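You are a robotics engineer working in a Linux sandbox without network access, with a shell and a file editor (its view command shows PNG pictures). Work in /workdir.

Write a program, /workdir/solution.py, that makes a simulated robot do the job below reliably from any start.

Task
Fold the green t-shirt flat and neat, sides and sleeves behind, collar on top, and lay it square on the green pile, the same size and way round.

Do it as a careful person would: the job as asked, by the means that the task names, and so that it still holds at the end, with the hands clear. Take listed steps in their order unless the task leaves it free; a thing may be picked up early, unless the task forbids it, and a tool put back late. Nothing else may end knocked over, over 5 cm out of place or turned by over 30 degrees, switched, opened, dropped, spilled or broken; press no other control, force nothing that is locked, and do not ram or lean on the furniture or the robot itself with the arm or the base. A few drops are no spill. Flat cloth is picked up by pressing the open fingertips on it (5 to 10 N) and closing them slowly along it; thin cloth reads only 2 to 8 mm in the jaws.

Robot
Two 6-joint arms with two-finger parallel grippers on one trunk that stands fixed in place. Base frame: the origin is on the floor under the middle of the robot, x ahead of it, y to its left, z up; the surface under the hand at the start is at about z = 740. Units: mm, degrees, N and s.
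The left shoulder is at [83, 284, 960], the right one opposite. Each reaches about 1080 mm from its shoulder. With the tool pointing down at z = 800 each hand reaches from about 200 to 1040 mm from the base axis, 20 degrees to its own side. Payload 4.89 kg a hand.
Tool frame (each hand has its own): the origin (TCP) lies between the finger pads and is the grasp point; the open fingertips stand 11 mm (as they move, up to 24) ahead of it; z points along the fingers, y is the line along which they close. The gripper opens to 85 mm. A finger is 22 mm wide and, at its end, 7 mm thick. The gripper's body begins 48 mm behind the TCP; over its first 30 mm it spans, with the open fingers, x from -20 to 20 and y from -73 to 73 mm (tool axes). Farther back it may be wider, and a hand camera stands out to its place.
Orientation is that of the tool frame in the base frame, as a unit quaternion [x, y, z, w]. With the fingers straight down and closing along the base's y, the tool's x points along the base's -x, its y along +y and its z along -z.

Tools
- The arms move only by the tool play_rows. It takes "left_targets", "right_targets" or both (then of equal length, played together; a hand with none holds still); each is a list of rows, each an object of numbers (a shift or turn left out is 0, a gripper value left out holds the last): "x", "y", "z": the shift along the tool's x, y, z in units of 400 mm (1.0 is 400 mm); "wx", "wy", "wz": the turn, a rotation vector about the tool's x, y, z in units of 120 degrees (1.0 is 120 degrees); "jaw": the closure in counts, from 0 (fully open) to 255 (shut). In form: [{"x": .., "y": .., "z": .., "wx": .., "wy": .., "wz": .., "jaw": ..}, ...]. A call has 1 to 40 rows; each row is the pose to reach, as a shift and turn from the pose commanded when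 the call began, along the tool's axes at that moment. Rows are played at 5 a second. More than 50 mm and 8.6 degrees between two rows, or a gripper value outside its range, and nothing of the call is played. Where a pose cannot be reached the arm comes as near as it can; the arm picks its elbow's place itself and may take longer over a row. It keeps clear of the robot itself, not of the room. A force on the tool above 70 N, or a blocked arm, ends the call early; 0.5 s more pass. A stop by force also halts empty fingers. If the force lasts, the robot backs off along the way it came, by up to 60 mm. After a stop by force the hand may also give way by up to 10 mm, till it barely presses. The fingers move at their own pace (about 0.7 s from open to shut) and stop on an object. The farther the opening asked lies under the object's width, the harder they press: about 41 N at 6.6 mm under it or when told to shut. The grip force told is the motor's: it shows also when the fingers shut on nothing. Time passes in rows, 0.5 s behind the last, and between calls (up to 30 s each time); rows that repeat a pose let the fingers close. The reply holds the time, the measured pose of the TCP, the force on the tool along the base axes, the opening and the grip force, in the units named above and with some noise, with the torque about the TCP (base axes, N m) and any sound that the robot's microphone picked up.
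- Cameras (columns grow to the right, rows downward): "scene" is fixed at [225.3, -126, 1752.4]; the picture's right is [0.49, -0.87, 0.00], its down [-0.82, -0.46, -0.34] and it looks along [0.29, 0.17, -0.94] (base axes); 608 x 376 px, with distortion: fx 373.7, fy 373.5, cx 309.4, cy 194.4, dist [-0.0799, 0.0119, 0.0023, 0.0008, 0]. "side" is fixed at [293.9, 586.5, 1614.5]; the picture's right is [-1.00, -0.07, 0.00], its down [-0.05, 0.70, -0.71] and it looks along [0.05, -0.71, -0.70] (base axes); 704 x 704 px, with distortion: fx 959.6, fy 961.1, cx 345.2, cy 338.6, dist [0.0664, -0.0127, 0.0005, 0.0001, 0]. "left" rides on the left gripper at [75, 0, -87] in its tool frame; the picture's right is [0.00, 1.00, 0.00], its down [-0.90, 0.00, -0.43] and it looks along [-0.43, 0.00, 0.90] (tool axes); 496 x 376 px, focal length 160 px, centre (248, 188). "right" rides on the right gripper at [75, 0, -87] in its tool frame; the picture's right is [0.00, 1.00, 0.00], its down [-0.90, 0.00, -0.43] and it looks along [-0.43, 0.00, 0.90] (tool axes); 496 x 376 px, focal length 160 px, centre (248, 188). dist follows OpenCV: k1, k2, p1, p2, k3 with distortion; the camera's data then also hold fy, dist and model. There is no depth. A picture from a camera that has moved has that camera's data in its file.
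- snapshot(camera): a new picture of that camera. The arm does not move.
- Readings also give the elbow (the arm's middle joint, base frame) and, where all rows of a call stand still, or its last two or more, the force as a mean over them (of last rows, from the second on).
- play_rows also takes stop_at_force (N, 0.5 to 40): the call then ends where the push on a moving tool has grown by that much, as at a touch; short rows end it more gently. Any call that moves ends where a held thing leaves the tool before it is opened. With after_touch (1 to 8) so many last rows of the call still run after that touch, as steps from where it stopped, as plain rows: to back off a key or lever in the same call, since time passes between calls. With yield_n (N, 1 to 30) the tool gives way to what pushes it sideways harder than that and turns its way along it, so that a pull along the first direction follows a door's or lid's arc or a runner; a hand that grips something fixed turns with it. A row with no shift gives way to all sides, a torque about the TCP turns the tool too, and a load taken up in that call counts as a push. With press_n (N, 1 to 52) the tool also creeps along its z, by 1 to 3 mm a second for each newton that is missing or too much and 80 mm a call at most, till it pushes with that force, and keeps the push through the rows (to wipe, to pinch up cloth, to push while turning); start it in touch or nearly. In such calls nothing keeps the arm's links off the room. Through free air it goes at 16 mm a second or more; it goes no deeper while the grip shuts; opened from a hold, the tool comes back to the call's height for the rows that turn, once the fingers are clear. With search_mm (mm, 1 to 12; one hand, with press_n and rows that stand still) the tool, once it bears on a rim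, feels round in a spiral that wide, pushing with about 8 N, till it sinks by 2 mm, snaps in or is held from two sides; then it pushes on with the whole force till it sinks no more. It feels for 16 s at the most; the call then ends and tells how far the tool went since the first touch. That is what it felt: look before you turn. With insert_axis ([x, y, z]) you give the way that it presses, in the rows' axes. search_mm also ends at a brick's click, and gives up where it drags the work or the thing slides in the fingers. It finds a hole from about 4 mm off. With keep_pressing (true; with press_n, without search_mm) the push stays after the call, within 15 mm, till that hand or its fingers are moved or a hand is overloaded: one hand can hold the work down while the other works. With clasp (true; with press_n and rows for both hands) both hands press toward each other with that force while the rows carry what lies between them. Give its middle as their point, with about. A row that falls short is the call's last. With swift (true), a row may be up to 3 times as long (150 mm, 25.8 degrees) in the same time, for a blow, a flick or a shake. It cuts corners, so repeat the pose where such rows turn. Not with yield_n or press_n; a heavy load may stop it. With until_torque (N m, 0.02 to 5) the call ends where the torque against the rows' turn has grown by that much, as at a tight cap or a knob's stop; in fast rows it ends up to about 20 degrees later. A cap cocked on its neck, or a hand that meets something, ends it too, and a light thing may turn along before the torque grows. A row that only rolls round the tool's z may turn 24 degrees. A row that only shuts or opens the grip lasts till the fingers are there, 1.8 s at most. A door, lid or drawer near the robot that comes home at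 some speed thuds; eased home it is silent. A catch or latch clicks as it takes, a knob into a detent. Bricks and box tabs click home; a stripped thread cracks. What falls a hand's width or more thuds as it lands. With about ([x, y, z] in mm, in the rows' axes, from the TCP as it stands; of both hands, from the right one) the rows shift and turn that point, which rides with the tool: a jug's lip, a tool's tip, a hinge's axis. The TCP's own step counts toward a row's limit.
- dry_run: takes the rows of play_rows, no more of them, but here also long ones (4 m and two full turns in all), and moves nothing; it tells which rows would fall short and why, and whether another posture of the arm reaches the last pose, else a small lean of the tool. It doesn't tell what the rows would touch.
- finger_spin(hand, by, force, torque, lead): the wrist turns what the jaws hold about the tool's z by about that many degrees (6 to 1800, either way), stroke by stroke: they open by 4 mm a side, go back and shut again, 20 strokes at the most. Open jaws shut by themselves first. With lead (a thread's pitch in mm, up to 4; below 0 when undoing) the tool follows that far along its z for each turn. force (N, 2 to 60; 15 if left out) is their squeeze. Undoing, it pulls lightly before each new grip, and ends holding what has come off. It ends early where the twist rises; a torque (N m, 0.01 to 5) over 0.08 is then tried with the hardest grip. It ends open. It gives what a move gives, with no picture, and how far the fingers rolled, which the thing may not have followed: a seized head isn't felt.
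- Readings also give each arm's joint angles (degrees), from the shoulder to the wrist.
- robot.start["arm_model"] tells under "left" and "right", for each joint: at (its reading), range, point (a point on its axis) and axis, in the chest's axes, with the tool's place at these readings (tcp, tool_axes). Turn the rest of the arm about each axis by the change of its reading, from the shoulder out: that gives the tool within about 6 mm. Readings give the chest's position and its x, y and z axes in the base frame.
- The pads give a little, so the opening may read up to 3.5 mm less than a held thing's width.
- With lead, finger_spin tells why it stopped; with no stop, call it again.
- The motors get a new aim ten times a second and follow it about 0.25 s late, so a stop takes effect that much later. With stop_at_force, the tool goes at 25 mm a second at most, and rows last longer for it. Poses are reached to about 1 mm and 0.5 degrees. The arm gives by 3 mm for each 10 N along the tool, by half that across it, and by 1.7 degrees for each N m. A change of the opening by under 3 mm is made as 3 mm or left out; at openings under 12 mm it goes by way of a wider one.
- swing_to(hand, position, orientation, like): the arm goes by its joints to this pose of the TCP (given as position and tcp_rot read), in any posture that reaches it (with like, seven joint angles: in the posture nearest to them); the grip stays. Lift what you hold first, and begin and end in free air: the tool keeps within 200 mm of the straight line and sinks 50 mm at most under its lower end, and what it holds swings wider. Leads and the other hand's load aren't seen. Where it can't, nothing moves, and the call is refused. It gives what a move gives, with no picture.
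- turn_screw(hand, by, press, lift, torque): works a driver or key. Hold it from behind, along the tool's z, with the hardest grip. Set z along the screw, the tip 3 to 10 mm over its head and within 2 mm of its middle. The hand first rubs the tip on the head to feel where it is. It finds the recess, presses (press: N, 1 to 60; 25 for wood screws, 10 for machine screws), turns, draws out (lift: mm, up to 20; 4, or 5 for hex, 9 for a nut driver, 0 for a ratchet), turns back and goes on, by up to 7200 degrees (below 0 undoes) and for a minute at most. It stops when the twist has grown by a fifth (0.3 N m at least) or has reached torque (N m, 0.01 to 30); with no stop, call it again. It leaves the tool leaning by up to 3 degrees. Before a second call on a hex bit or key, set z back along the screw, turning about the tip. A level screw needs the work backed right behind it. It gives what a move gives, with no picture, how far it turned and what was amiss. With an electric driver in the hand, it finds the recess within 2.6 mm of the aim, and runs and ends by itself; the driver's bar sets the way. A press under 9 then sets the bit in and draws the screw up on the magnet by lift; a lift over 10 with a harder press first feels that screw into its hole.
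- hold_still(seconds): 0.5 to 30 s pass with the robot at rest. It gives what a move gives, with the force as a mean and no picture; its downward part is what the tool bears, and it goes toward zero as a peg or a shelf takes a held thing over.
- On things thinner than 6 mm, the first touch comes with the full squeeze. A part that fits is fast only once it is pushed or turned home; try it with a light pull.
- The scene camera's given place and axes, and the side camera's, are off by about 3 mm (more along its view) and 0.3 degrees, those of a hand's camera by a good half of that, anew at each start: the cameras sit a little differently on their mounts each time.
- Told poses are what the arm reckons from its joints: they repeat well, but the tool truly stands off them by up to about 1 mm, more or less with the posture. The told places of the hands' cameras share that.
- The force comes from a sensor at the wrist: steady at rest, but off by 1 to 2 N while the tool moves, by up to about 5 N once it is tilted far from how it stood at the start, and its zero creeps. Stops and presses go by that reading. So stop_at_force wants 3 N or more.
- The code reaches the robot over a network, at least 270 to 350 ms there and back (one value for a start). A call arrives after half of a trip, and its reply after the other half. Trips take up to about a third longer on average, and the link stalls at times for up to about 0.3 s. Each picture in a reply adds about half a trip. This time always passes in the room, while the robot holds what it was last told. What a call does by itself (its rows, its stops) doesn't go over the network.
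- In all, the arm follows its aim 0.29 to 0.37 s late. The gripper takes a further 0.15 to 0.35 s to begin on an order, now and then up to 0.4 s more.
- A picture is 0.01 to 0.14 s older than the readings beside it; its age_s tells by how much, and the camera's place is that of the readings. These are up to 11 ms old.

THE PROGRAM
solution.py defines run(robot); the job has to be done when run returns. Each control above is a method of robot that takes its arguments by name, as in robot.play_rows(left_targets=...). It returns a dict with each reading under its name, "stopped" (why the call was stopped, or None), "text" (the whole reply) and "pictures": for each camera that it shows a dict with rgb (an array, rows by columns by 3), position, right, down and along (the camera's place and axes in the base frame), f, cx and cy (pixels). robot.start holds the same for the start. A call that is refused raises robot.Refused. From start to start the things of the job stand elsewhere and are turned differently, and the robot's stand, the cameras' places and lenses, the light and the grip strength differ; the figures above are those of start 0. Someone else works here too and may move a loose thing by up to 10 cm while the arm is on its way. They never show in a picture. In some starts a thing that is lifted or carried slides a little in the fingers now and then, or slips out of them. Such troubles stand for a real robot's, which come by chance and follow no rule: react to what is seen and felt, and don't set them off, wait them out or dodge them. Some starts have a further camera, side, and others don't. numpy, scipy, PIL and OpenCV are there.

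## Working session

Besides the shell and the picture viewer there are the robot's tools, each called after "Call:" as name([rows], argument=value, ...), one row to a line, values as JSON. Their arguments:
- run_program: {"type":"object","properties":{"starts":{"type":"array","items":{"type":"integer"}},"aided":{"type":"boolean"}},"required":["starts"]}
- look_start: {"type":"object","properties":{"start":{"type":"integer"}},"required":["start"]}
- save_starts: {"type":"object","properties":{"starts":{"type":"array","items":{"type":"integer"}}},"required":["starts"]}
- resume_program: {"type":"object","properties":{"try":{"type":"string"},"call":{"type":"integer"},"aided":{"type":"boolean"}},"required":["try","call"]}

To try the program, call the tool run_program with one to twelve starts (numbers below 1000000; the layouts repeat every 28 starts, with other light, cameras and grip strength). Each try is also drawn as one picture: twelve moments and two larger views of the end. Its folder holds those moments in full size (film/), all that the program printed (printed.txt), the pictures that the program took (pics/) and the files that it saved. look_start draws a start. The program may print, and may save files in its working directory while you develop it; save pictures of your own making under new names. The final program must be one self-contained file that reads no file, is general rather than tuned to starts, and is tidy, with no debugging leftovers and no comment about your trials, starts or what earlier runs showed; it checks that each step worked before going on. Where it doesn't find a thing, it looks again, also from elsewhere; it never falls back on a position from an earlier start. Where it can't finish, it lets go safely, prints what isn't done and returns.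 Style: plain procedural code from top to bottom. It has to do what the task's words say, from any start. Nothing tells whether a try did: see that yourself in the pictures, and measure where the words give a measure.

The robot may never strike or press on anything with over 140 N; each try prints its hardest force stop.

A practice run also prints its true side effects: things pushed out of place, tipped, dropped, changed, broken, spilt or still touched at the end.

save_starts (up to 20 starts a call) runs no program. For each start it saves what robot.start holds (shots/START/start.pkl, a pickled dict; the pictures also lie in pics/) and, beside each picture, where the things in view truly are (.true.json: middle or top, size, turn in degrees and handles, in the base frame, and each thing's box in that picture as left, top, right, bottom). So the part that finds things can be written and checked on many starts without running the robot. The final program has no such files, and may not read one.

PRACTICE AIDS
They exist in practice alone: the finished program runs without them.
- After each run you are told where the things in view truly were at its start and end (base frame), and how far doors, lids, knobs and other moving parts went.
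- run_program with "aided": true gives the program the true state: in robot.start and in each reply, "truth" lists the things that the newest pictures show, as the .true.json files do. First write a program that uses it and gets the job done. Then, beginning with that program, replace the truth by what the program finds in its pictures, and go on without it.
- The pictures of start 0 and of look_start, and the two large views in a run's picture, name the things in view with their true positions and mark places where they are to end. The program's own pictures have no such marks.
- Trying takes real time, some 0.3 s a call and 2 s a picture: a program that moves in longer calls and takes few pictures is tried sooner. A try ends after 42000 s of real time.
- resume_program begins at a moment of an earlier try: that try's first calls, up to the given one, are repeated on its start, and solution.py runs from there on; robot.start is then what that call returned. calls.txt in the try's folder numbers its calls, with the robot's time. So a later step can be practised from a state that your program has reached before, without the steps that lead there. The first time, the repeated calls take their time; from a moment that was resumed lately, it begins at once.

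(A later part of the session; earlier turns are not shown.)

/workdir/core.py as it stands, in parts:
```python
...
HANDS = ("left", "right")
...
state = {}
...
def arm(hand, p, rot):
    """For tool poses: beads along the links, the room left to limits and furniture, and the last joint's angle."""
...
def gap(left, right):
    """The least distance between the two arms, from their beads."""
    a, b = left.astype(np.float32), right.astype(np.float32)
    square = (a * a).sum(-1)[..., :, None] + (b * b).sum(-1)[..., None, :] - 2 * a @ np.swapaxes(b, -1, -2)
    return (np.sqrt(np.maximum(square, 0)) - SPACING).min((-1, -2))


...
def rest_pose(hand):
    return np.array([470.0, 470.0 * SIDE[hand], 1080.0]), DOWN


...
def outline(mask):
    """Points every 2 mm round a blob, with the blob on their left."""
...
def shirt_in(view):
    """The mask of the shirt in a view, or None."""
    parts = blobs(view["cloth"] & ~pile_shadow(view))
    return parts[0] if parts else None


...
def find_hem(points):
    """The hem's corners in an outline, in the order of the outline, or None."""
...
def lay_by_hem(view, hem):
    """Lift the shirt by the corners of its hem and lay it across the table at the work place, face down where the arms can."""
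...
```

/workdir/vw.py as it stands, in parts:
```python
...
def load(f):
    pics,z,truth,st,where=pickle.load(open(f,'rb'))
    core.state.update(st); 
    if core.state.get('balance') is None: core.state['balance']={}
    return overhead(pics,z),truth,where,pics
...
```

View /workdir/pics/b.png

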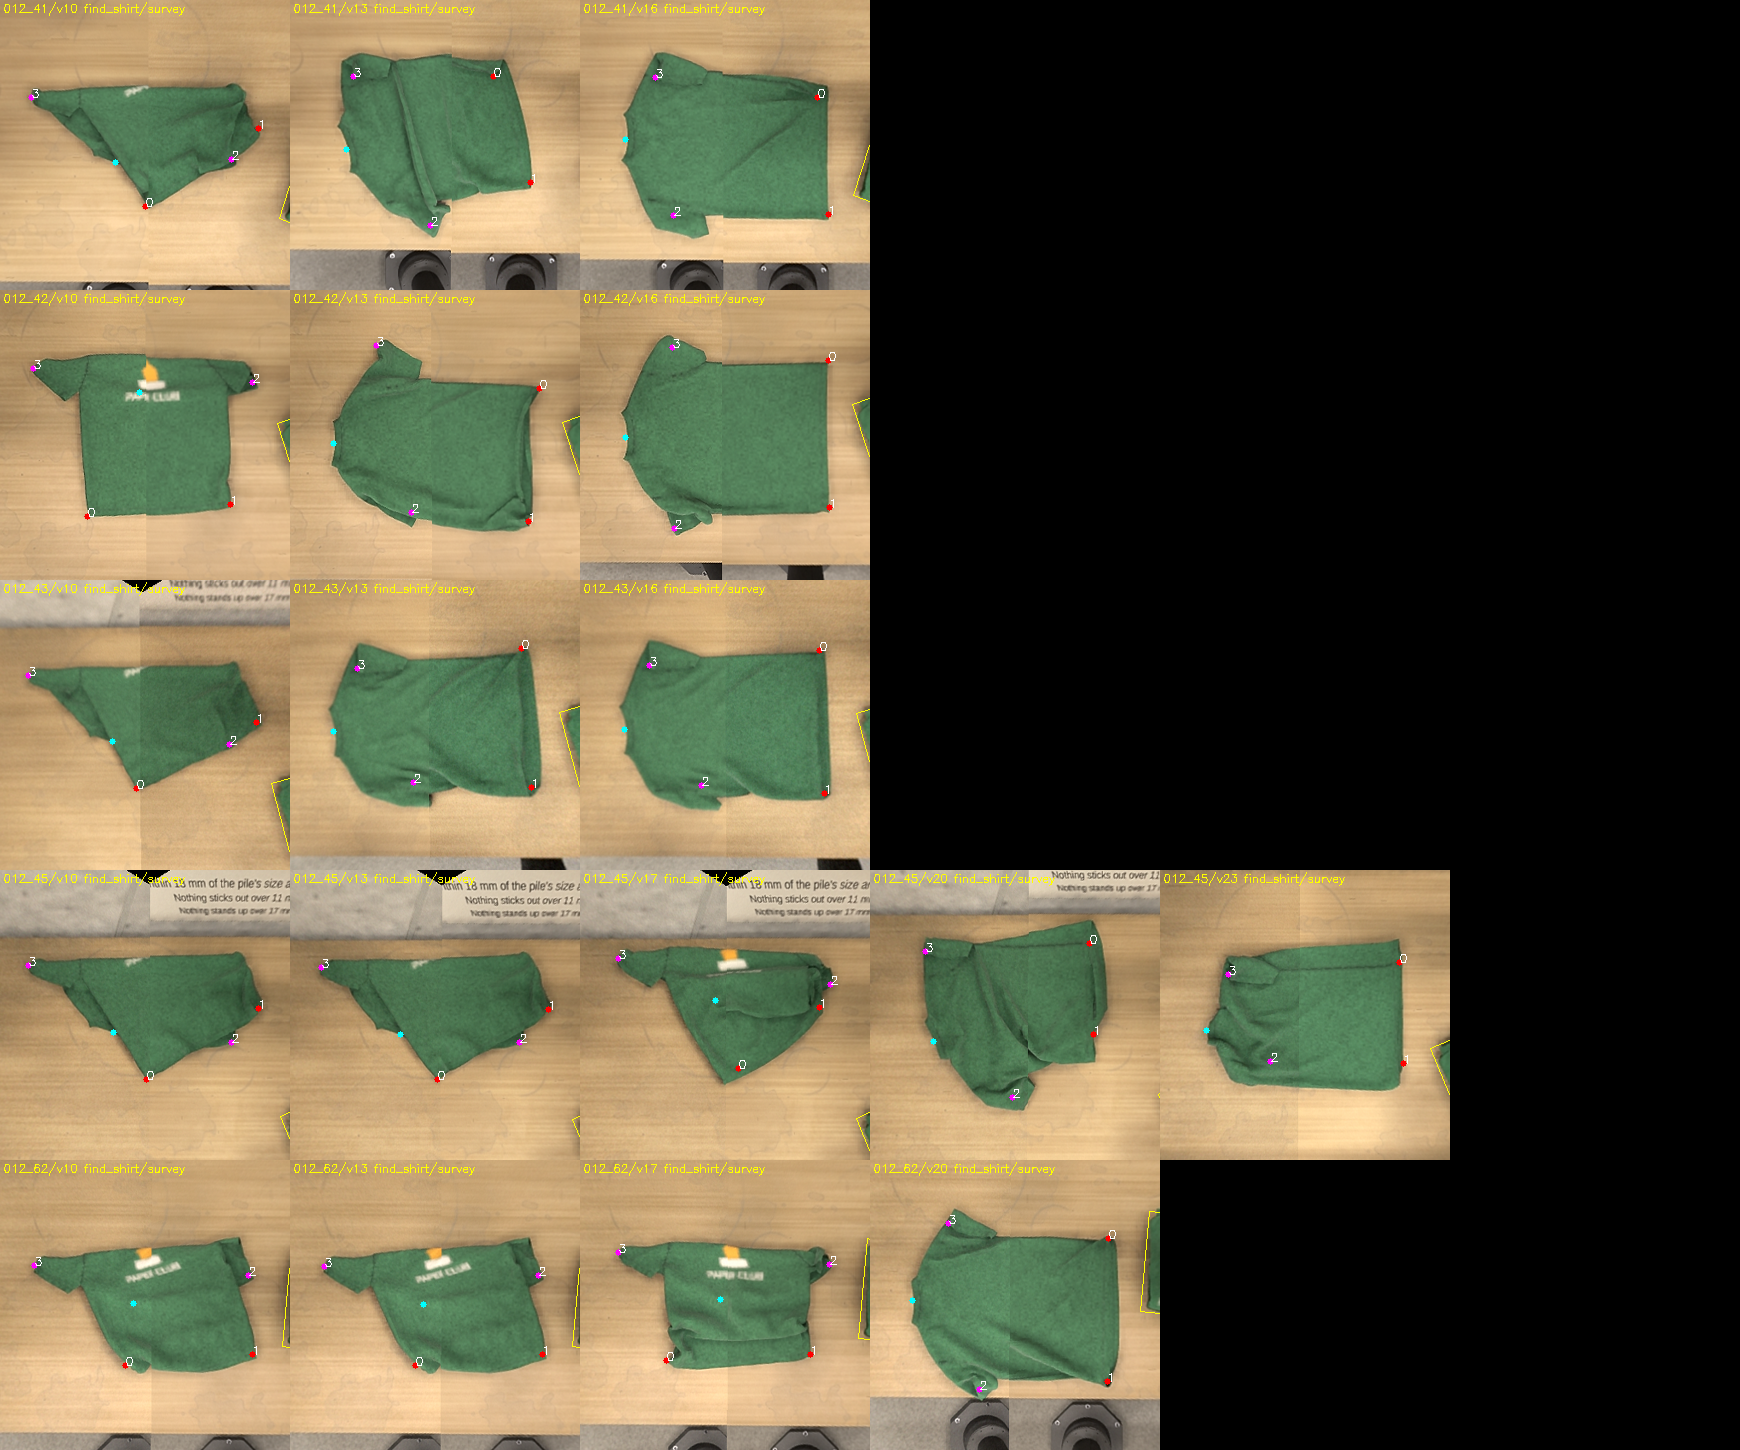

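```bash
cd /workdir; grep -A14 "steps \['tip'\] None" runs/012_start45/log.txt | cut -c1-250; echo; grep -A14 "steps \['tip'\] None" runs/012_start62/log.txt | cut -c1-250; echo;  grep -h "!" runs/012_start*/log.txt | cut -c1-250 | head -30; cat runs/012_start62/log.txt | grep -n "plan room"; cat mock.py
```

```text
    steps ['tip'] None
    plan room 19 
      left [(1, 0, -41), (130, 0, -25), (101, 0, 0), (18, 0, -12), (130, 0, -8), (16, 0, -4)] 
      right [(43, 0, -132), (129, 0, -48), (129, 0, -22), (92, 0, -16), (130, 0, -12), (16, 0, -7)]
#36 [1570s] lay_by_apex/lay_by_tips/hang_and_lay/pinch/travel t=85.7 l [836.3, 323.3, 822.3] F[0.2, 0.1, 0.2] o45.2 r [585.4, 58.6, 822.4] F[0.1, 0.1, -0.2] o45.6 gap 197
#37 [1595s] lay_by_apex/lay_by_tips/hang_and_lay/pinch t=89.0 l [837.1, 323.3, 767.3] F[0.0, -0.7, 0.7] o45.2 r [586.6, 58.6, 767.6] F[0.0, -0.1, -0.3] o45.6 gap 196
#38 [1702s] lay_by_apex/lay_by_tips/hang_and_lay/pinch t=92.1 l [837.1, 322.8, 766.9] F[-1.1, -0.9, 6.1] o3.6 r [586.7, 59.0, 765.2] F[-1.8, -1.4, 8.4] o0.0 gap 196
#39 [1827s] lay_by_apex/lay_by_tips/hang_and_lay/pinch/let_go t=94.8 l [837.0, 322.8, 767.5] F[-0.2, -0.7, 0.3] o32.9 r [586.4, 58.7, 766.0] F[0.4, -0.3, 0.1] o31.9 gap 196
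#40 [1898s] lay_by_apex/lay_by_tips/hang_and_lay/set_down/let_go t=96.0 l [837.0, 322.8, 767.5] F[-0.3, -0.3, 0.5] o32.9 r [586.4, 58.7, 766.0] F[-0.1, 0.0, 0.1] o31.9 gap 196
#41 [1953s] follow_pile/measure_pile/look_at_pile/travel t=99.6 l [469.9, 470.5, 1076.6] F[0.7, -0.5, 0.2] o32.9 r [486.7, -221.4, 1034.9] F[0.2, -0.3, -1.4] o31.9 gap 385
#43 [1961s] follow_pile/measure_pile/look_at_pile/travel t=102.2 l [469.7, 469.6, 1079.3] F[0.3, -0.3, 0.0] o32.9 r [485.4, -392.9, 1039.2] F[-0.7, -0.7, -0.6] o31.9 gap 368
    view v11 after call 44 follow_pile/measure_pile truth [[574.0, 65.0, 742.0], [738.0, -196.0, 745.0], [661.0, -128.0, 741.0], [838.0, 337.0, 747.0]] neck [681.0, 151.0, 742.0] open 0.52 top 770.0
    view v12 after call 44 follow_pile/measure_pile truth [[574.0, 65.0, 742.0], [738.0, -196.0, 745.0], [661.0, -128.0, 741.0], [838.0, 337.0, 747.0]] neck [681.0, 151.0, 742.0] open 0.52 top 770.0
#45 [1972s] find_shirt/survey/travel t=106.6 l [555.9, 317.9, 1075.1] F[-0.4, 0.3, 0.0] o32.9 r [554.0, -203.2, 1074.0] F[0.3, -0.9, -0.7] o31.9 gap 323
    view v13 after call 47 find_shirt/survey truth [[574.0, 65.0, 742.0], [738.0, -196.0, 745.0], [661.0, -128.0, 741.0], [838.0, 337.0, 747.0]] neck [681.0, 151.0, 742.0] open 0.52 top 770.0

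    steps ['tip'] None
    plan room -999
    plan room -999
    plan room -999
    plan room -999
#36 [1479s] lay_by_hem/hang_and_lay/set_down/let_go t=83.4 l [792.3, 431.5, 1075.1] F[-0.2, 0.2, 0.3] o32.6 r [791.8, -90.5, 1073.0] F[0.3, -0.3, -0.2] o31.8 gap 324
#37 [1487s] follow_pile/measure_pile/look_at_pile/travel t=86.4 l [470.2, 469.6, 1079.7] F[0.0, 0.1, -0.2] o32.6 r [871.9, -104.4, 1047.2] F[0.1, 0.8, 0.2] o31.8 gap 388
#39 [1494s] follow_pile/measure_pile/look_at_pile/travel t=88.9 l [470.0, 470.3, 1080.1] F[-0.2, 0.3, -0.2] o32.6 r [906.8, -255.7, 1049.3] F[-0.3, 0.4, -0.1] o31.8 gap 415
    view v11 after call 40 follow_pile/measure_pile truth [[748.0, 230.0, 746.0], [773.0, -68.0, 742.0], [958.0, -57.0, 741.0], [981.0, 443.0, 751.0]] neck [892.0, 213.0, 742.0] open 0.61 top 777.0
    view v12 after call 40 follow_pile/measure_pile truth [[748.0, 230.0, 746.0], [773.0, -68.0, 742.0], [958.0, -57.0, 741.0], [981.0, 443.0, 751.0]] neck [892.0, 213.0, 742.0] open 0.61 top 777.0
#41 [1505s] find_shirt/survey/travel t=93.2 l [792.6, 432.1, 1075.0] F[-0.5, 0.1, 0.3] o32.6 r [791.4, -89.9, 1073.0] F[0.4, -0.1, 0.0] o31.8 gap 324
    view v13 after call 43 find_shirt/survey truth [[748.0, 230.0, 746.0], [773.0, -68.0, 742.0], [958.0, -57.0, 741.0], [981.0, 443.0, 751.0]] neck [892.0, 213.0, 742.0] open 0.61 top 777.0
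    steps ['tip', 'hem'] None
    plan room 21 
      left [(10, 3, -3), (27, 21, -3), (10, 50, 22), (22, 21, 11), (95, 0, -14)]

    ! ["stopped in row 5 (left hand): the force on the tool changed by as much as was asked; the commanded pose now lies on the row's line, as far along as the tool got"] [[0.002, 1.0, -0.001, 0.0], [-0.001, 1.0, 0.002, -0.002]]
    ! ["stopped in row 5 (left hand): the force on the tool changed by as much as was asked; the commanded pose now lies on the row's line, as far along as the tool got"] [[0.859, -0.512, 0.003, 0.0], [0.859, -0.511, -0.002, -0.002]]
    ! ["stopped in row 4 (left hand): the force on the tool changed by as much as was asked; the commanded pose now lies on the row's line, as far along as the tool got"] [[0.002, 1.0, -0.002, -0.002], [-0.001, 1.0, 0.003, 0.001]]
    ! ["stopped in row 4 (right hand): the force on the tool changed by as much as was asked; the commanded pose now lies on the row's line, as far along as the tool got"] [[0.869, -0.496, 0.001, -0.001], [0.866, -0.499, -0.001, 0.0]]
    ! ["stopped in row 4 (left hand): the force on the tool changed by as much as was asked; the commanded pose now lies on the row's line, as far along as the tool got"] [[-0.002, 1.0, 0.0, 0.0], [-0.002, 1.0, 0.002, -0.002]]
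    ! ["stopped in row 3 (right hand): the force on the tool changed by as much as was asked; the commanded pose now lies on the row's line, as far along as the tool got"] [[0.006, 1.0, -0.005, -0.003], [0.0, 1.0, 0.001, -0.002]]
    ! ["stopped in row 4 (left hand): the force on the tool changed by as much as was asked; the commanded pose now lies on the row's line, as far along as the tool got"] [[-0.096, 0.978, -0.059, 0.176], [0.996, 0.087, 0.0, -0.001]]
    ! ["stopped in row 4 (left hand): the force on the tool changed by as much as was asked; the commanded pose now lies on the row's line, as far along as the tool got"] [[0.0, 1.0, 0.0, 0.001], [-0.001, 1.0, -0.001, -0.001]]
    ! ["stopped in row 4 (left hand): the force on the tool changed by as much as was asked; the commanded pose now lies on the row's line, as far along as the tool got"] [[0.73, -0.684, 0.0, 0.003], [0.729, -0.685, 0.001, 0.001]]
    ! ["stopped in row 5 (left hand): the force on the tool changed by as much as was asked; the commanded pose now lies on the row's line, as far along as the tool got"] [[0.04, 0.999, 0.001, -0.001], [0.999, -0.041, 0.0, 0.002]]
    ! ["stopped in row 5 (left hand): the force on the tool changed by as much as was asked; the commanded pose now lies on the row's line, as far along as the tool got"] [[0.0, 1.0, -0.003, 0.001], [0.0, 1.0, 0.0, 0.002]]
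    ! ["stopped in row 5 (right hand): the force on the tool changed by as much as was asked; the commanded pose now lies on the row's line, as far along as the tool got"] [[0.856, -0.517, 0.001, 0.002], [0.855, -0.516, 0.031, -0.05]]
    ! ["stopped in row 4 (right hand): the force on the tool changed by as much as was asked; the commanded pose now lies on the row's line, as far along as the tool got"] [[-0.031, 1.0, -0.001, -0.001], [-0.032, 1.0, -0.002, 0.0]]
    ! ["stopped in row 4 (left hand): the force on the tool changed by as much as was asked; the commanded pose now lies on the row's line, as far along as the tool got"] [[0.002, 1.0, -0.001, 0.0], [-0.003, 1.0, 0.0, -0.001]]
    ! ["stopped in row 4 (right hand): the force on the tool changed by as much as was asked; the commanded pose now lies on the row's line, as far along as the tool got"] [[0.804, -0.594, 0.002, 0.0], [0.804, -0.595, -0.003, -0.001]]
    ! ["stopped in row 5 (right hand): the force on the tool changed by as much as was asked; the commanded pose now lies on the row's line, as far along as the tool got"] [[-0.002, 1.0, -0.001, 0.0], [-0.001, 1.0, -0.001, 0.0]]
    ! ["stopped in row 3 (right hand): the force on the tool changed by as much as was asked; the commanded pose now lies on the row's line, as far along as the tool got"] [[0.001, 1.0, -0.004, 0.0], [-0.003, 1.0, 0.004, 0.0]]
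    ! ["stopped in row 3 (right hand): the force on the tool changed by as much as was asked; the commanded pose now lies on the row's line, as far along as the tool got"] [[-0.13, 0.992, -0.005, 0.0], [0.002, 1.0, 0.005, -0.001]]
    ! ["stopped in row 5 (right hand): the force on the tool changed by as much as was asked; the commanded pose now lies on the row's line, as far along as the tool got"] [[-0.002, 0.982, -0.065, 0.178], [1.0, 0.002, 0.002, 0.0]]
    ! ["stopped in row 4 (left hand): the force on the tool changed by as much as was asked; the commanded pose now lies on the row's line, as far along as the tool got"] [[0.002, 1.0, -0.003, 0.0], [-0.004, 1.0, 0.004, -0.002]]
    ! ["stopped in row 5 (left hand): the force on the tool changed by as much as was asked; the commanded pose now lies on the row's line, as far along as the tool got"] [[0.787, -0.616, 0.001, 0.0], [0.788, -0.616, 0.0, -0.001]]
    ! ["stopped in row 6 (left hand): the force on the tool changed by as much as was asked; the commanded pose now lies on the row's line, as far along as the tool got"] [[0.001, 1.0, -0.001, -0.001], [-0.003, 1.0, 0.003, 0.001]]
    ! ["stopped in row 4 (left hand): the force on the tool changed by as much as was asked; the commanded pose now lies on the row's line, as far along as the tool got"] [[0.732, -0.681, 0.0, 0.001], [0.732, -0.681, -0.001, 0.0]]
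    ! ["stopped in row 6 (left hand): the force on the tool changed by as much as was asked; the commanded pose now lies on the row's line, as far along as the tool got"] [[0.002, 1.0, 0.0, 0.0], [-0.003, 1.0, 0.003, -0.001]]
    ! ["stopped in row 4 (left hand): the force on the tool changed by as much as was asked; the commanded pose now lies on the row's line, as far along as the tool got"] [[0.759, -0.651, 0.001, 0.001], [0.759, -0.651, 0.0, -0.002]]
    ! ["stopped in row 4 (left hand): the force on the tool changed by as much as was asked; the commanded pose now lies on the row's line, as far along as the tool got"] [[0.0, 1.0, -0.001, 0.0], [-0.003, 1.0, 0.002, 0.0]]
    ! ["stopped in row 4 (right hand): the force on the tool changed by as much as was asked; the commanded pose now lies on the row's line, as far along as the tool got"] [[0.761, -0.648, 0.001, 0.001], [0.761, -0.648, 0.0, -0.003]]
    ! ["stopped in row 3 (left hand): the force on the tool changed by as much as was asked; the commanded pose now lies on the row's line, as far along as the tool got"] [[0.002, 1.0, -0.003, 0.0], [-0.001, 1.0, 0.003, 0.0]]
    ! ["stopped in row 3 (left hand): the force on the tool changed by as much as was asked; the commanded pose now lies on the row's line, as far along as the tool got"] [[0.001, 1.0, -0.003, 0.0], [-0.002, 1.0, 0.003, -0.001]]
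    ! ["stopped in row 5 (left hand): the force on the tool changed by as much as was asked; the commanded pose now lies on the row's line, as far along as the tool got"] [[0.737, -0.676, 0.001, 0.0], [0.734, -0.676, 0.03, -0.054]]
15:    plan room 22 
25:    plan room 20 
43:    plan room -999
44:    plan room -999
45:    plan room -999
46:    plan room -999
55:    plan room 21 
65:    plan room 21 
83:    plan room 12 
86:    plan room 11 
89:    plan room 21 
109:    plan room 18 
120:    plan room 60 
131:    plan room 25 
"""Kinematic stand-in for the robot: catches programming errors before a slow run. The table shows recorded views."""
import pickle, sys, os, json, numpy as np, cv2
from scipy.spatial.transform import Rotation as Rot
sys.path.insert(0,'/workdir')
import solution as s
class Robot:
    class Refused(Exception): pass
    def __init__(me,k):
        me.start=pickle.load(open(f'/workdir/shots/{k}/start.pkl','rb'))
        f=[f for f in os.listdir(f'/workdir/shots/{k}/pics') if 'scene' in f and 'true' in f][0]
        me.truth=json.load(open(f'/workdir/shots/{k}/pics/'+f))['things']; me.start['truth']=me.truth
        me.pose={h:(np.array(me.start[h+'_position']),Rot.from_quat(me.start[h+'_tcp_rot'])) for h in ('left','right')}; me.t=0
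        me.cam={}; me.open={'left':85.,'right':85.}; me.stage=0
        for h in me.pose:
            pic=me.start['pictures'][h]; p,R=me.pose[h]
            me.cam[h]={k:R.inv().apply(np.array(pic[k])-(p if k=='position' else 0)) for k in ('position','right','down','along')}
        me.pile=[t for t in me.truth if t['name'].startswith('folded')][0]; me.heap=np.array(me.truth[0]['centre'][:2])
        import lay; lay.setup(k%28); t=lay.state['table']; me.near=(t['near']+8,t['left']-3)
    def world(me):
        im=np.zeros((660,1000,3),np.float32)+[120,118,115]; near,left=me.near; G=s.GRID
        im[(G[...,0]>near)&(G[...,0]<near+700)&(G[...,1]<left)&(G[...,1]>left-1400)]=s.WOOD; im=np.ascontiguousarray(im,np.float32)
        def poly(pts,o,a,c=(55,88,62)):
            u=s.toward(a); cv2.fillPoly(im,[(s.to_pixels(np.array([o+p[0]*u+p[1]*s.left_of(u) for p in pts]))*16).astype(np.int32)],c,shift=4)
        box=lambda a,b,w:[(a,-w),(b,-w),(b,w),(a,w)]
        def packet(o,a): poly(box(-110,110,100),o,a); poly([(-40,-25),(30,0),(-40,25)],o,a,(230,160,50)); poly(box(-70,-48,36),o,a,(220,220,215))
        packet(np.array(me.pile['centre'][:2]),me.pile['yaw']+90); me.flat=im.copy()
        im[:]=0
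        half=[(0,172),(290,172),(290,215),(400,272),(445,175),(457,92),(475,55),(460,0)]; full=half+[(u,-v) for u,v in half[::-1]]
        st=me.stage
        if st==0: poly([(-90,0),(-60,-90),(20,-110),(100,-30),(60,60),(0,150),(-40,60)],me.heap,0)
        else:
            H=s.work_place()
            if me.open['left']<10 and st==1: poly([(100,-60),(100,60),(500,40),(500,-40)],np.array([max(near+200,520),max(H[1],-200)]),90)
            elif st==1: poly([(0,-270),(0,270),(-20,270),(-330,-100)] if me.apex else box(-330,0,168),np.array([min(max(near+15,370)+460,975),H[1]+260]),0)
            elif st==2 and me.apex: poly(box(-330,0,168),np.array([min(max(near+15,370)+460,975),H[1]+260]),0)
            else:
                st-=me.apex
                if st==2: poly(full,H,90)
                if st==3: poly([(u,max(v,-92)) for u,v in full],H,90)
                if st==4: poly([(u,np.clip(v,-92,92)) for u,v in full],H,90)
                if st==5: poly([(max(u,232),np.clip(v,-92,92)) for u,v in full],H,90)
        return im
    apex=0
    def reply(me):
        r=dict(stopped=None,text='',time=round(me.t,1),pictures={})
        for h,(p,R) in me.pose.items():
            r[h+'_position']=np.round(p,1).tolist(); r[h+'_tcp_rot']=R.as_quat().tolist(); r[h+'_ft_force']=[0,0,0]; r[h+'_opening']=me.open[h]; r[h+'_ft_torque']=[0,0,0]
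        return r
    def play_rows(me,left_targets=None,right_targets=None,swift=False,**kw):
        if left_targets and right_targets: assert len(left_targets)==len(right_targets)
        for h,t in (('left',left_targets),('right',right_targets)):
            if not t: continue
            if kw.get('stop_at_force')==3: t=t[:max(1,len(t)//2)]
            assert 1<=len(t)<=40; p0,R0=me.pose[h]; p,R=p0,R0; n=len(t)
            for q in t:
                p1=p0+R0.apply(np.array([q.get(k,0) for k in 'xyz'])*400); R1=R0*Rot.from_rotvec(np.radians(np.array([q.get('w'+k,0) for k in 'xyz'])*120))
                m=3 if swift else 1
                assert np.linalg.norm(p1-p)<=50*m and np.degrees((R.inv()*R1).magnitude())<=8.6*m,(np.linalg.norm(p1-p),np.degrees((R.inv()*R1).magnitude()))
                assert 0<=q.get('jaw',0)<=255
                if 'jaw' in q:
                    if me.open[h]<10 and q['jaw']<255: assert 'let_go' in [f.name for f in __import__('traceback').extract_stack()],'opened a holding hand'
                    if h=='left' and q['jaw']==255 and me.open[h]>10: me.stage+=1
                    me.open[h]=3. if q['jaw']==255 else 30.
                p,R=p1,R1
            me.pose[h]=(p,R)
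        me.t+=n*.2+.8; return me.reply()
    def hold_still(me,seconds): me.t+=seconds; return me.reply()
    def snapshot(me,camera):
        pic=dict(me.start['pictures'][camera])
        if camera in me.pose:
            p,R=me.pose[camera]
            for k,v in me.cam[camera].items(): pic[k]=(R.apply(v)+(p if k=='position' else 0)).tolist()
            H,W=pic['rgb'].shape[:2]; v,u=np.mgrid[0:H,0:W]; shirt=me.world()
            d=np.array(pic['along'])+((u-pic['cx'])/pic['f'])[...,None]*np.array(pic['right'])+((v-pic['cy'])/pic['f'])[...,None]*np.array(pic['down'])
            def at(im,z):
                P=np.array(pic['position'])+d*((z-pic['position'][2])/np.minimum(d[...,2],-1e-3))[...,None]; q=s.to_pixels(P[...,:2]).astype(np.float32)
                return cv2.remap(im,q[...,0],q[...,1],cv2.INTER_NEAREST)
            base=me.flat.copy(); pm=~((base==s.WOOD).all(-1)|(base[...,0]==120)); pile=base*pm[...,None]; base[pm]=s.WOOD
            out=at(base,740)
            for im,z in ((shirt,744),(pile.astype(np.float32),781)):
                o=at(im,z); out=np.where(o.sum(-1,keepdims=True)>0,o,out)
            pic['rgb']=cv2.GaussianBlur(out,(0,0),.6).astype(np.uint8)
        return dict(stopped=None,text='',pictures={camera:pic},truth=me.truth)
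if __name__=='__main__':
    k=int(sys.argv[1]); os.makedirs(f'/tmp/m_start{k}',exist_ok=True); os.chdir(f'/tmp/m_start{k}')
    r=Robot(k); r.apex=int(sys.argv[2]) if len(sys.argv)>2 else 0; s.run(r)
```

```bash
cd /workdir; cat > t10.py <<'P'
import core,numpy as np
from vw import *
view,truth,where,pics=load('runs/012_start62/v10.pkl'); view['shirt']=shirt_in(view); view['outline']=outline(view['shirt'])
hem=find_hem(view['outline']); print(hem)
state['pose']={h:rest_pose(h) for h in HANDS}
oc=core.clearance
def cl(ways):
    r=oc(ways)
    if len(ways)==2:
        A=[arm(h,np.array([q[0] for q in w]),Rotation.concatenate([q[1] for q in w])) for h,w in ways.items()]
        print('gap',np.round(gap(A[0][0],A[1][0])),'\n roomL',np.round(A[0][1]),'\n roomR',np.round(A[1][1]),'\n roll',np.round(A[0][2]),np.round(A[1][2]))
    return r
core.clearance=cl
core.set_down=lambda:None
op=core.plan
def pl(ways,holding=()):
    print({h:[(np.round(p).tolist(),round(a)) for p,a in w] for h,w in ways.items()}); return op(ways,holding)
core.plan=pl
np.set_printoptions(linewidth=220,suppress=True)
core.lay_by_hem(view,hem)
P
python3 t10.py 2>&1 | head -24
```

```text
(array([767.13853911, -73.08603158]), array([1047.38041822,  -31.63424115]))
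{'left': [([775.0, -51.0, 742.0], 98), ([766.0, 8.0, 940.0], 98), ([832.0, 415.0, 1255.0], 4), ([957.0, 475.0, 1225.0], -90), ([957.0, 365.0, 1140.0], -90), ([957.0, 165.0, 990.0], -90), ([957.0, 40.0, 840.0], -90), ([957.0, -30.0, 765.0], -90), ([957.0, -52.0, 752.0], -90)], 'right': [([1031.0, -15.0, 742.0], 98), ([1022.0, 44.0, 940.0], 98), ([855.0, 86.0, 1255.0], 4), ([627.0, 475.0, 1225.0], -90), ([627.0, 365.0, 1140.0], -90), ([627.0, 165.0, 990.0], -90), ([627.0, 40.0, 840.0], -90), ([627.0, -30.0, 765.0], -90), ([627.0, -52.0, 752.0], -90)]}
gap [-67.  79.  84.  89. 124.  54.  98. 152. 211. 267. 221. 176. 106.  86.  35.  34.  71.  56.  64.  54.  36.  40.  45.  50.  55.  43.  47.] 
 roomL [42. 57. 57. 50. 52. 44. 28.  3.  4. 36. 23. 10. 35. 21.  6.  9.  9.  9.  9.  9.  9.  9.  9.  9.  9. 21. 12.] 
 roomR [ -2.  -5.  -6.  -7.  -1.  27.  33.  34.  31.  24.  21.  14.   1.  20.  21.  -6.   1.  16.  17.   3.  35.  81. 124. 130. 103.  65.  52.] 
 roll [  33.   31.   30.   29.    8.  -12.  -33.  -54.  -75.  -96. -112. -128. -144. -160. -165. -165. -165. -165. -165. -165. -165. -165. -165. -165. -163. -161. -160.] [167. 155. 155. 155. 143. 136. 120. 103.  86.  70.  49.  29.   9. -11. -31. -50. -72. -48. -41. -40. -36. -34. -31. -28. -26. -23. -22.]
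{'left': [([775.0, -51.0, 742.0], 98), ([766.0, 8.0, 940.0], 98), ([814.0, 413.0, 1255.0], 10), ([953.0, 509.0, 1225.0], -78), ([953.0, 399.0, 1140.0], -78), ([956.0, 182.0, 990.0], -84), ([957.0, 40.0, 840.0], -90), ([957.0, -30.0, 765.0], -90), ([957.0, -52.0, 752.0], -90)], 'right': [([1031.0, -15.0, 742.0], 98), ([1022.0, 44.0, 940.0], 98), ([872.0, 88.0, 1255.0], 10), ([631.0, 440.0, 1225.0], -78), ([631.0, 330.0, 1140.0], -78), ([628.0, 147.0, 990.0], -84), ([627.0, 40.0, 840.0], -90), ([627.0, -30.0, 765.0], -90), ([627.0, -52.0, 752.0], -90)]}
gap [-67.  79.  84.  89. 128.  58. 102. 153. 209. 265. 220. 176. 121.  85.  31.  38.  64.  80.  54.  44.  46.  48.  50.  55.  43.  47.] 
 roomL [42. 57. 57. 50. 54. 49. 35. 12. 15. 10. 32. 14. 33. 12.  9.  9.  3.  9.  9.  9.  9.  9.  9.  9. 21. 12.] 
 roomR [ -2.  -5.  -6.  -7.  -3.  22.  25.  24.  19.  10.  13.   9.  36.  18.  -7.  17.   7.   5.  11.  46.  88. 127. 130. 103.  65.  52.] 
 roll [  33.   31.   30.   29.    9.  -10.  -30.  -50.  -70.  -90. -108. -127. -145. -164. -165. -165. -165. -165. -165. -165. -165. -165. -165. -163. -161. -160.] [167. 155. 155. 155. 144. 138. 123. 107.  92.  76.  53.  31.   8. -15. -37. -35. -32. -29. -29. -29. -29. -29. -28. -26. -23. -22.]
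{'left': [([775.0, -51.0, 742.0], 98), ([766.0, 8.0, 940.0], 98), ([798.0, 409.0, 1255.0], 16), ([943.0, 542.0, 1225.0], -66), ([943.0, 432.0, 1140.0], -66), ([953.0, 199.0, 990.0], -78), ([957.0, 40.0, 840.0], -90), ([957.0, -30.0, 765.0], -90), ([957.0, -52.0, 752.0], -90)], 'right': [([1031.0, -15.0, 742.0], 98), ([1022.0, 44.0, 940.0], 98), ([889.0, 92.0, 1255.0], 16), ([641.0, 408.0, 1225.0], -66), ([641.0, 298.0, 1140.0], -66), ([631.0, 130.0, 990.0], -78), ([627.0, 40.0, 840.0], -90), ([627.0, -30.0, 765.0], -90), ([627.0, -52.0, 752.0], -90)]}
gap [-67.  79.  84.  89. 132.  58. 105. 154. 206. 265. 227. 194. 155. 112.  57.  67.  74.  97.  96.  77.  80.  77.  51.  50.  55.  43.  47.] 
 roomL [42. 57. 57. 50. 56. 53. 41. 21. 25. 23.  5. 25.  4. 21.  9.  9.  9. 10. 12.  3.  3.  3. 12.  9.  9. 21. 12.] 
 roomR [ -2.  -5.  -6.  -7.  -6.  16.  17.  14.   7.  35.   4.   6.   2.  29.  13.  36.  13.  24.  33.  11.  55.  94. 130. 130. 103.  65.  52.] 
 roll [  33.   31.   30.   29.   10.   -8.  -27.  -46.  -65.  -84. -102. -120. -137. -155. -165. -165. -165. -165. -164. -163. -162. -163. -164. -165. -163. -161. -160.] [167. 155. 155. 155. 145. 140. 126. 111.  97.  82.  61.  40.  19.  -2. -23. -21. -19. -20. -21. -22. -22. -24. -26. -28. -26. -23. -22.]
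{'left': [([775.0, -51.0, 742.0], 98), ([766.0, 8.0, 940.0], 98), ([781.0, 403.0, 1255.0], 22), ([925.0, 572.0, 1225.0], -54), ([925.0, 462.0, 1140.0], -54), ([949.0, 216.0, 990.0], -72), ([957.0, 40.0, 840.0], -90), ([957.0, -30.0, 765.0], -90), ([957.0, -52.0, 752.0], -90)], 'right': [([1031.0, -15.0, 742.0], 98), ([1022.0, 44.0, 940.0], 98), ([905.0, 97.0, 1255.0], 22), ([659.0, 378.0, 1225.0], -54), ([659.0, 268.0, 1140.0], -54), ([635.0, 114.0, 990.0], -72), ([627.0, 40.0, 840.0], -90), ([627.0, -30.0, 765.0], -90), ([627.0, -52.0, 752.0], -90)]}
gap [-67.  79.  84.  89. 132.  59. 106. 154. 205. 258. 235. 207. 178. 144.  75.  93. 124. 109. 114.  88.  90.  81.  76.  50.  55.  43.  47.] 
 roomL [42. 57. 57. 50. 58. 57. 47. 29.  3.  2. 18. 37. 16. 32.  8.  0. 27.  2. 11. 14. 11.  9.  1.  9.  9. 21. 12.] 
 roomR [ -2.  -5.  -6.  -7.  -3.  11.   9.   4.  29.  19.  31.  -1.   1.  35.  26.  10.  24.  34.   8.  19.  63.  99. 130. 130. 103.  65.  52.] 
 roll [  33.   31.   30.   29.   12.   -6.  -24.  -42.  -59.  -77.  -95. -112. -129. -146. -163. -159. -156. -156. -156. -157. -158. -160. -162. -165. -163. -161. -160.] [167. 155. 155. 155. 146. 142. 129. 115. 102.  88.  69.  49.  30.  10.  -9.  -7.  -5.  -7. -10. -13. -15. -20. -24. -28. -26. -23. -22.]
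```

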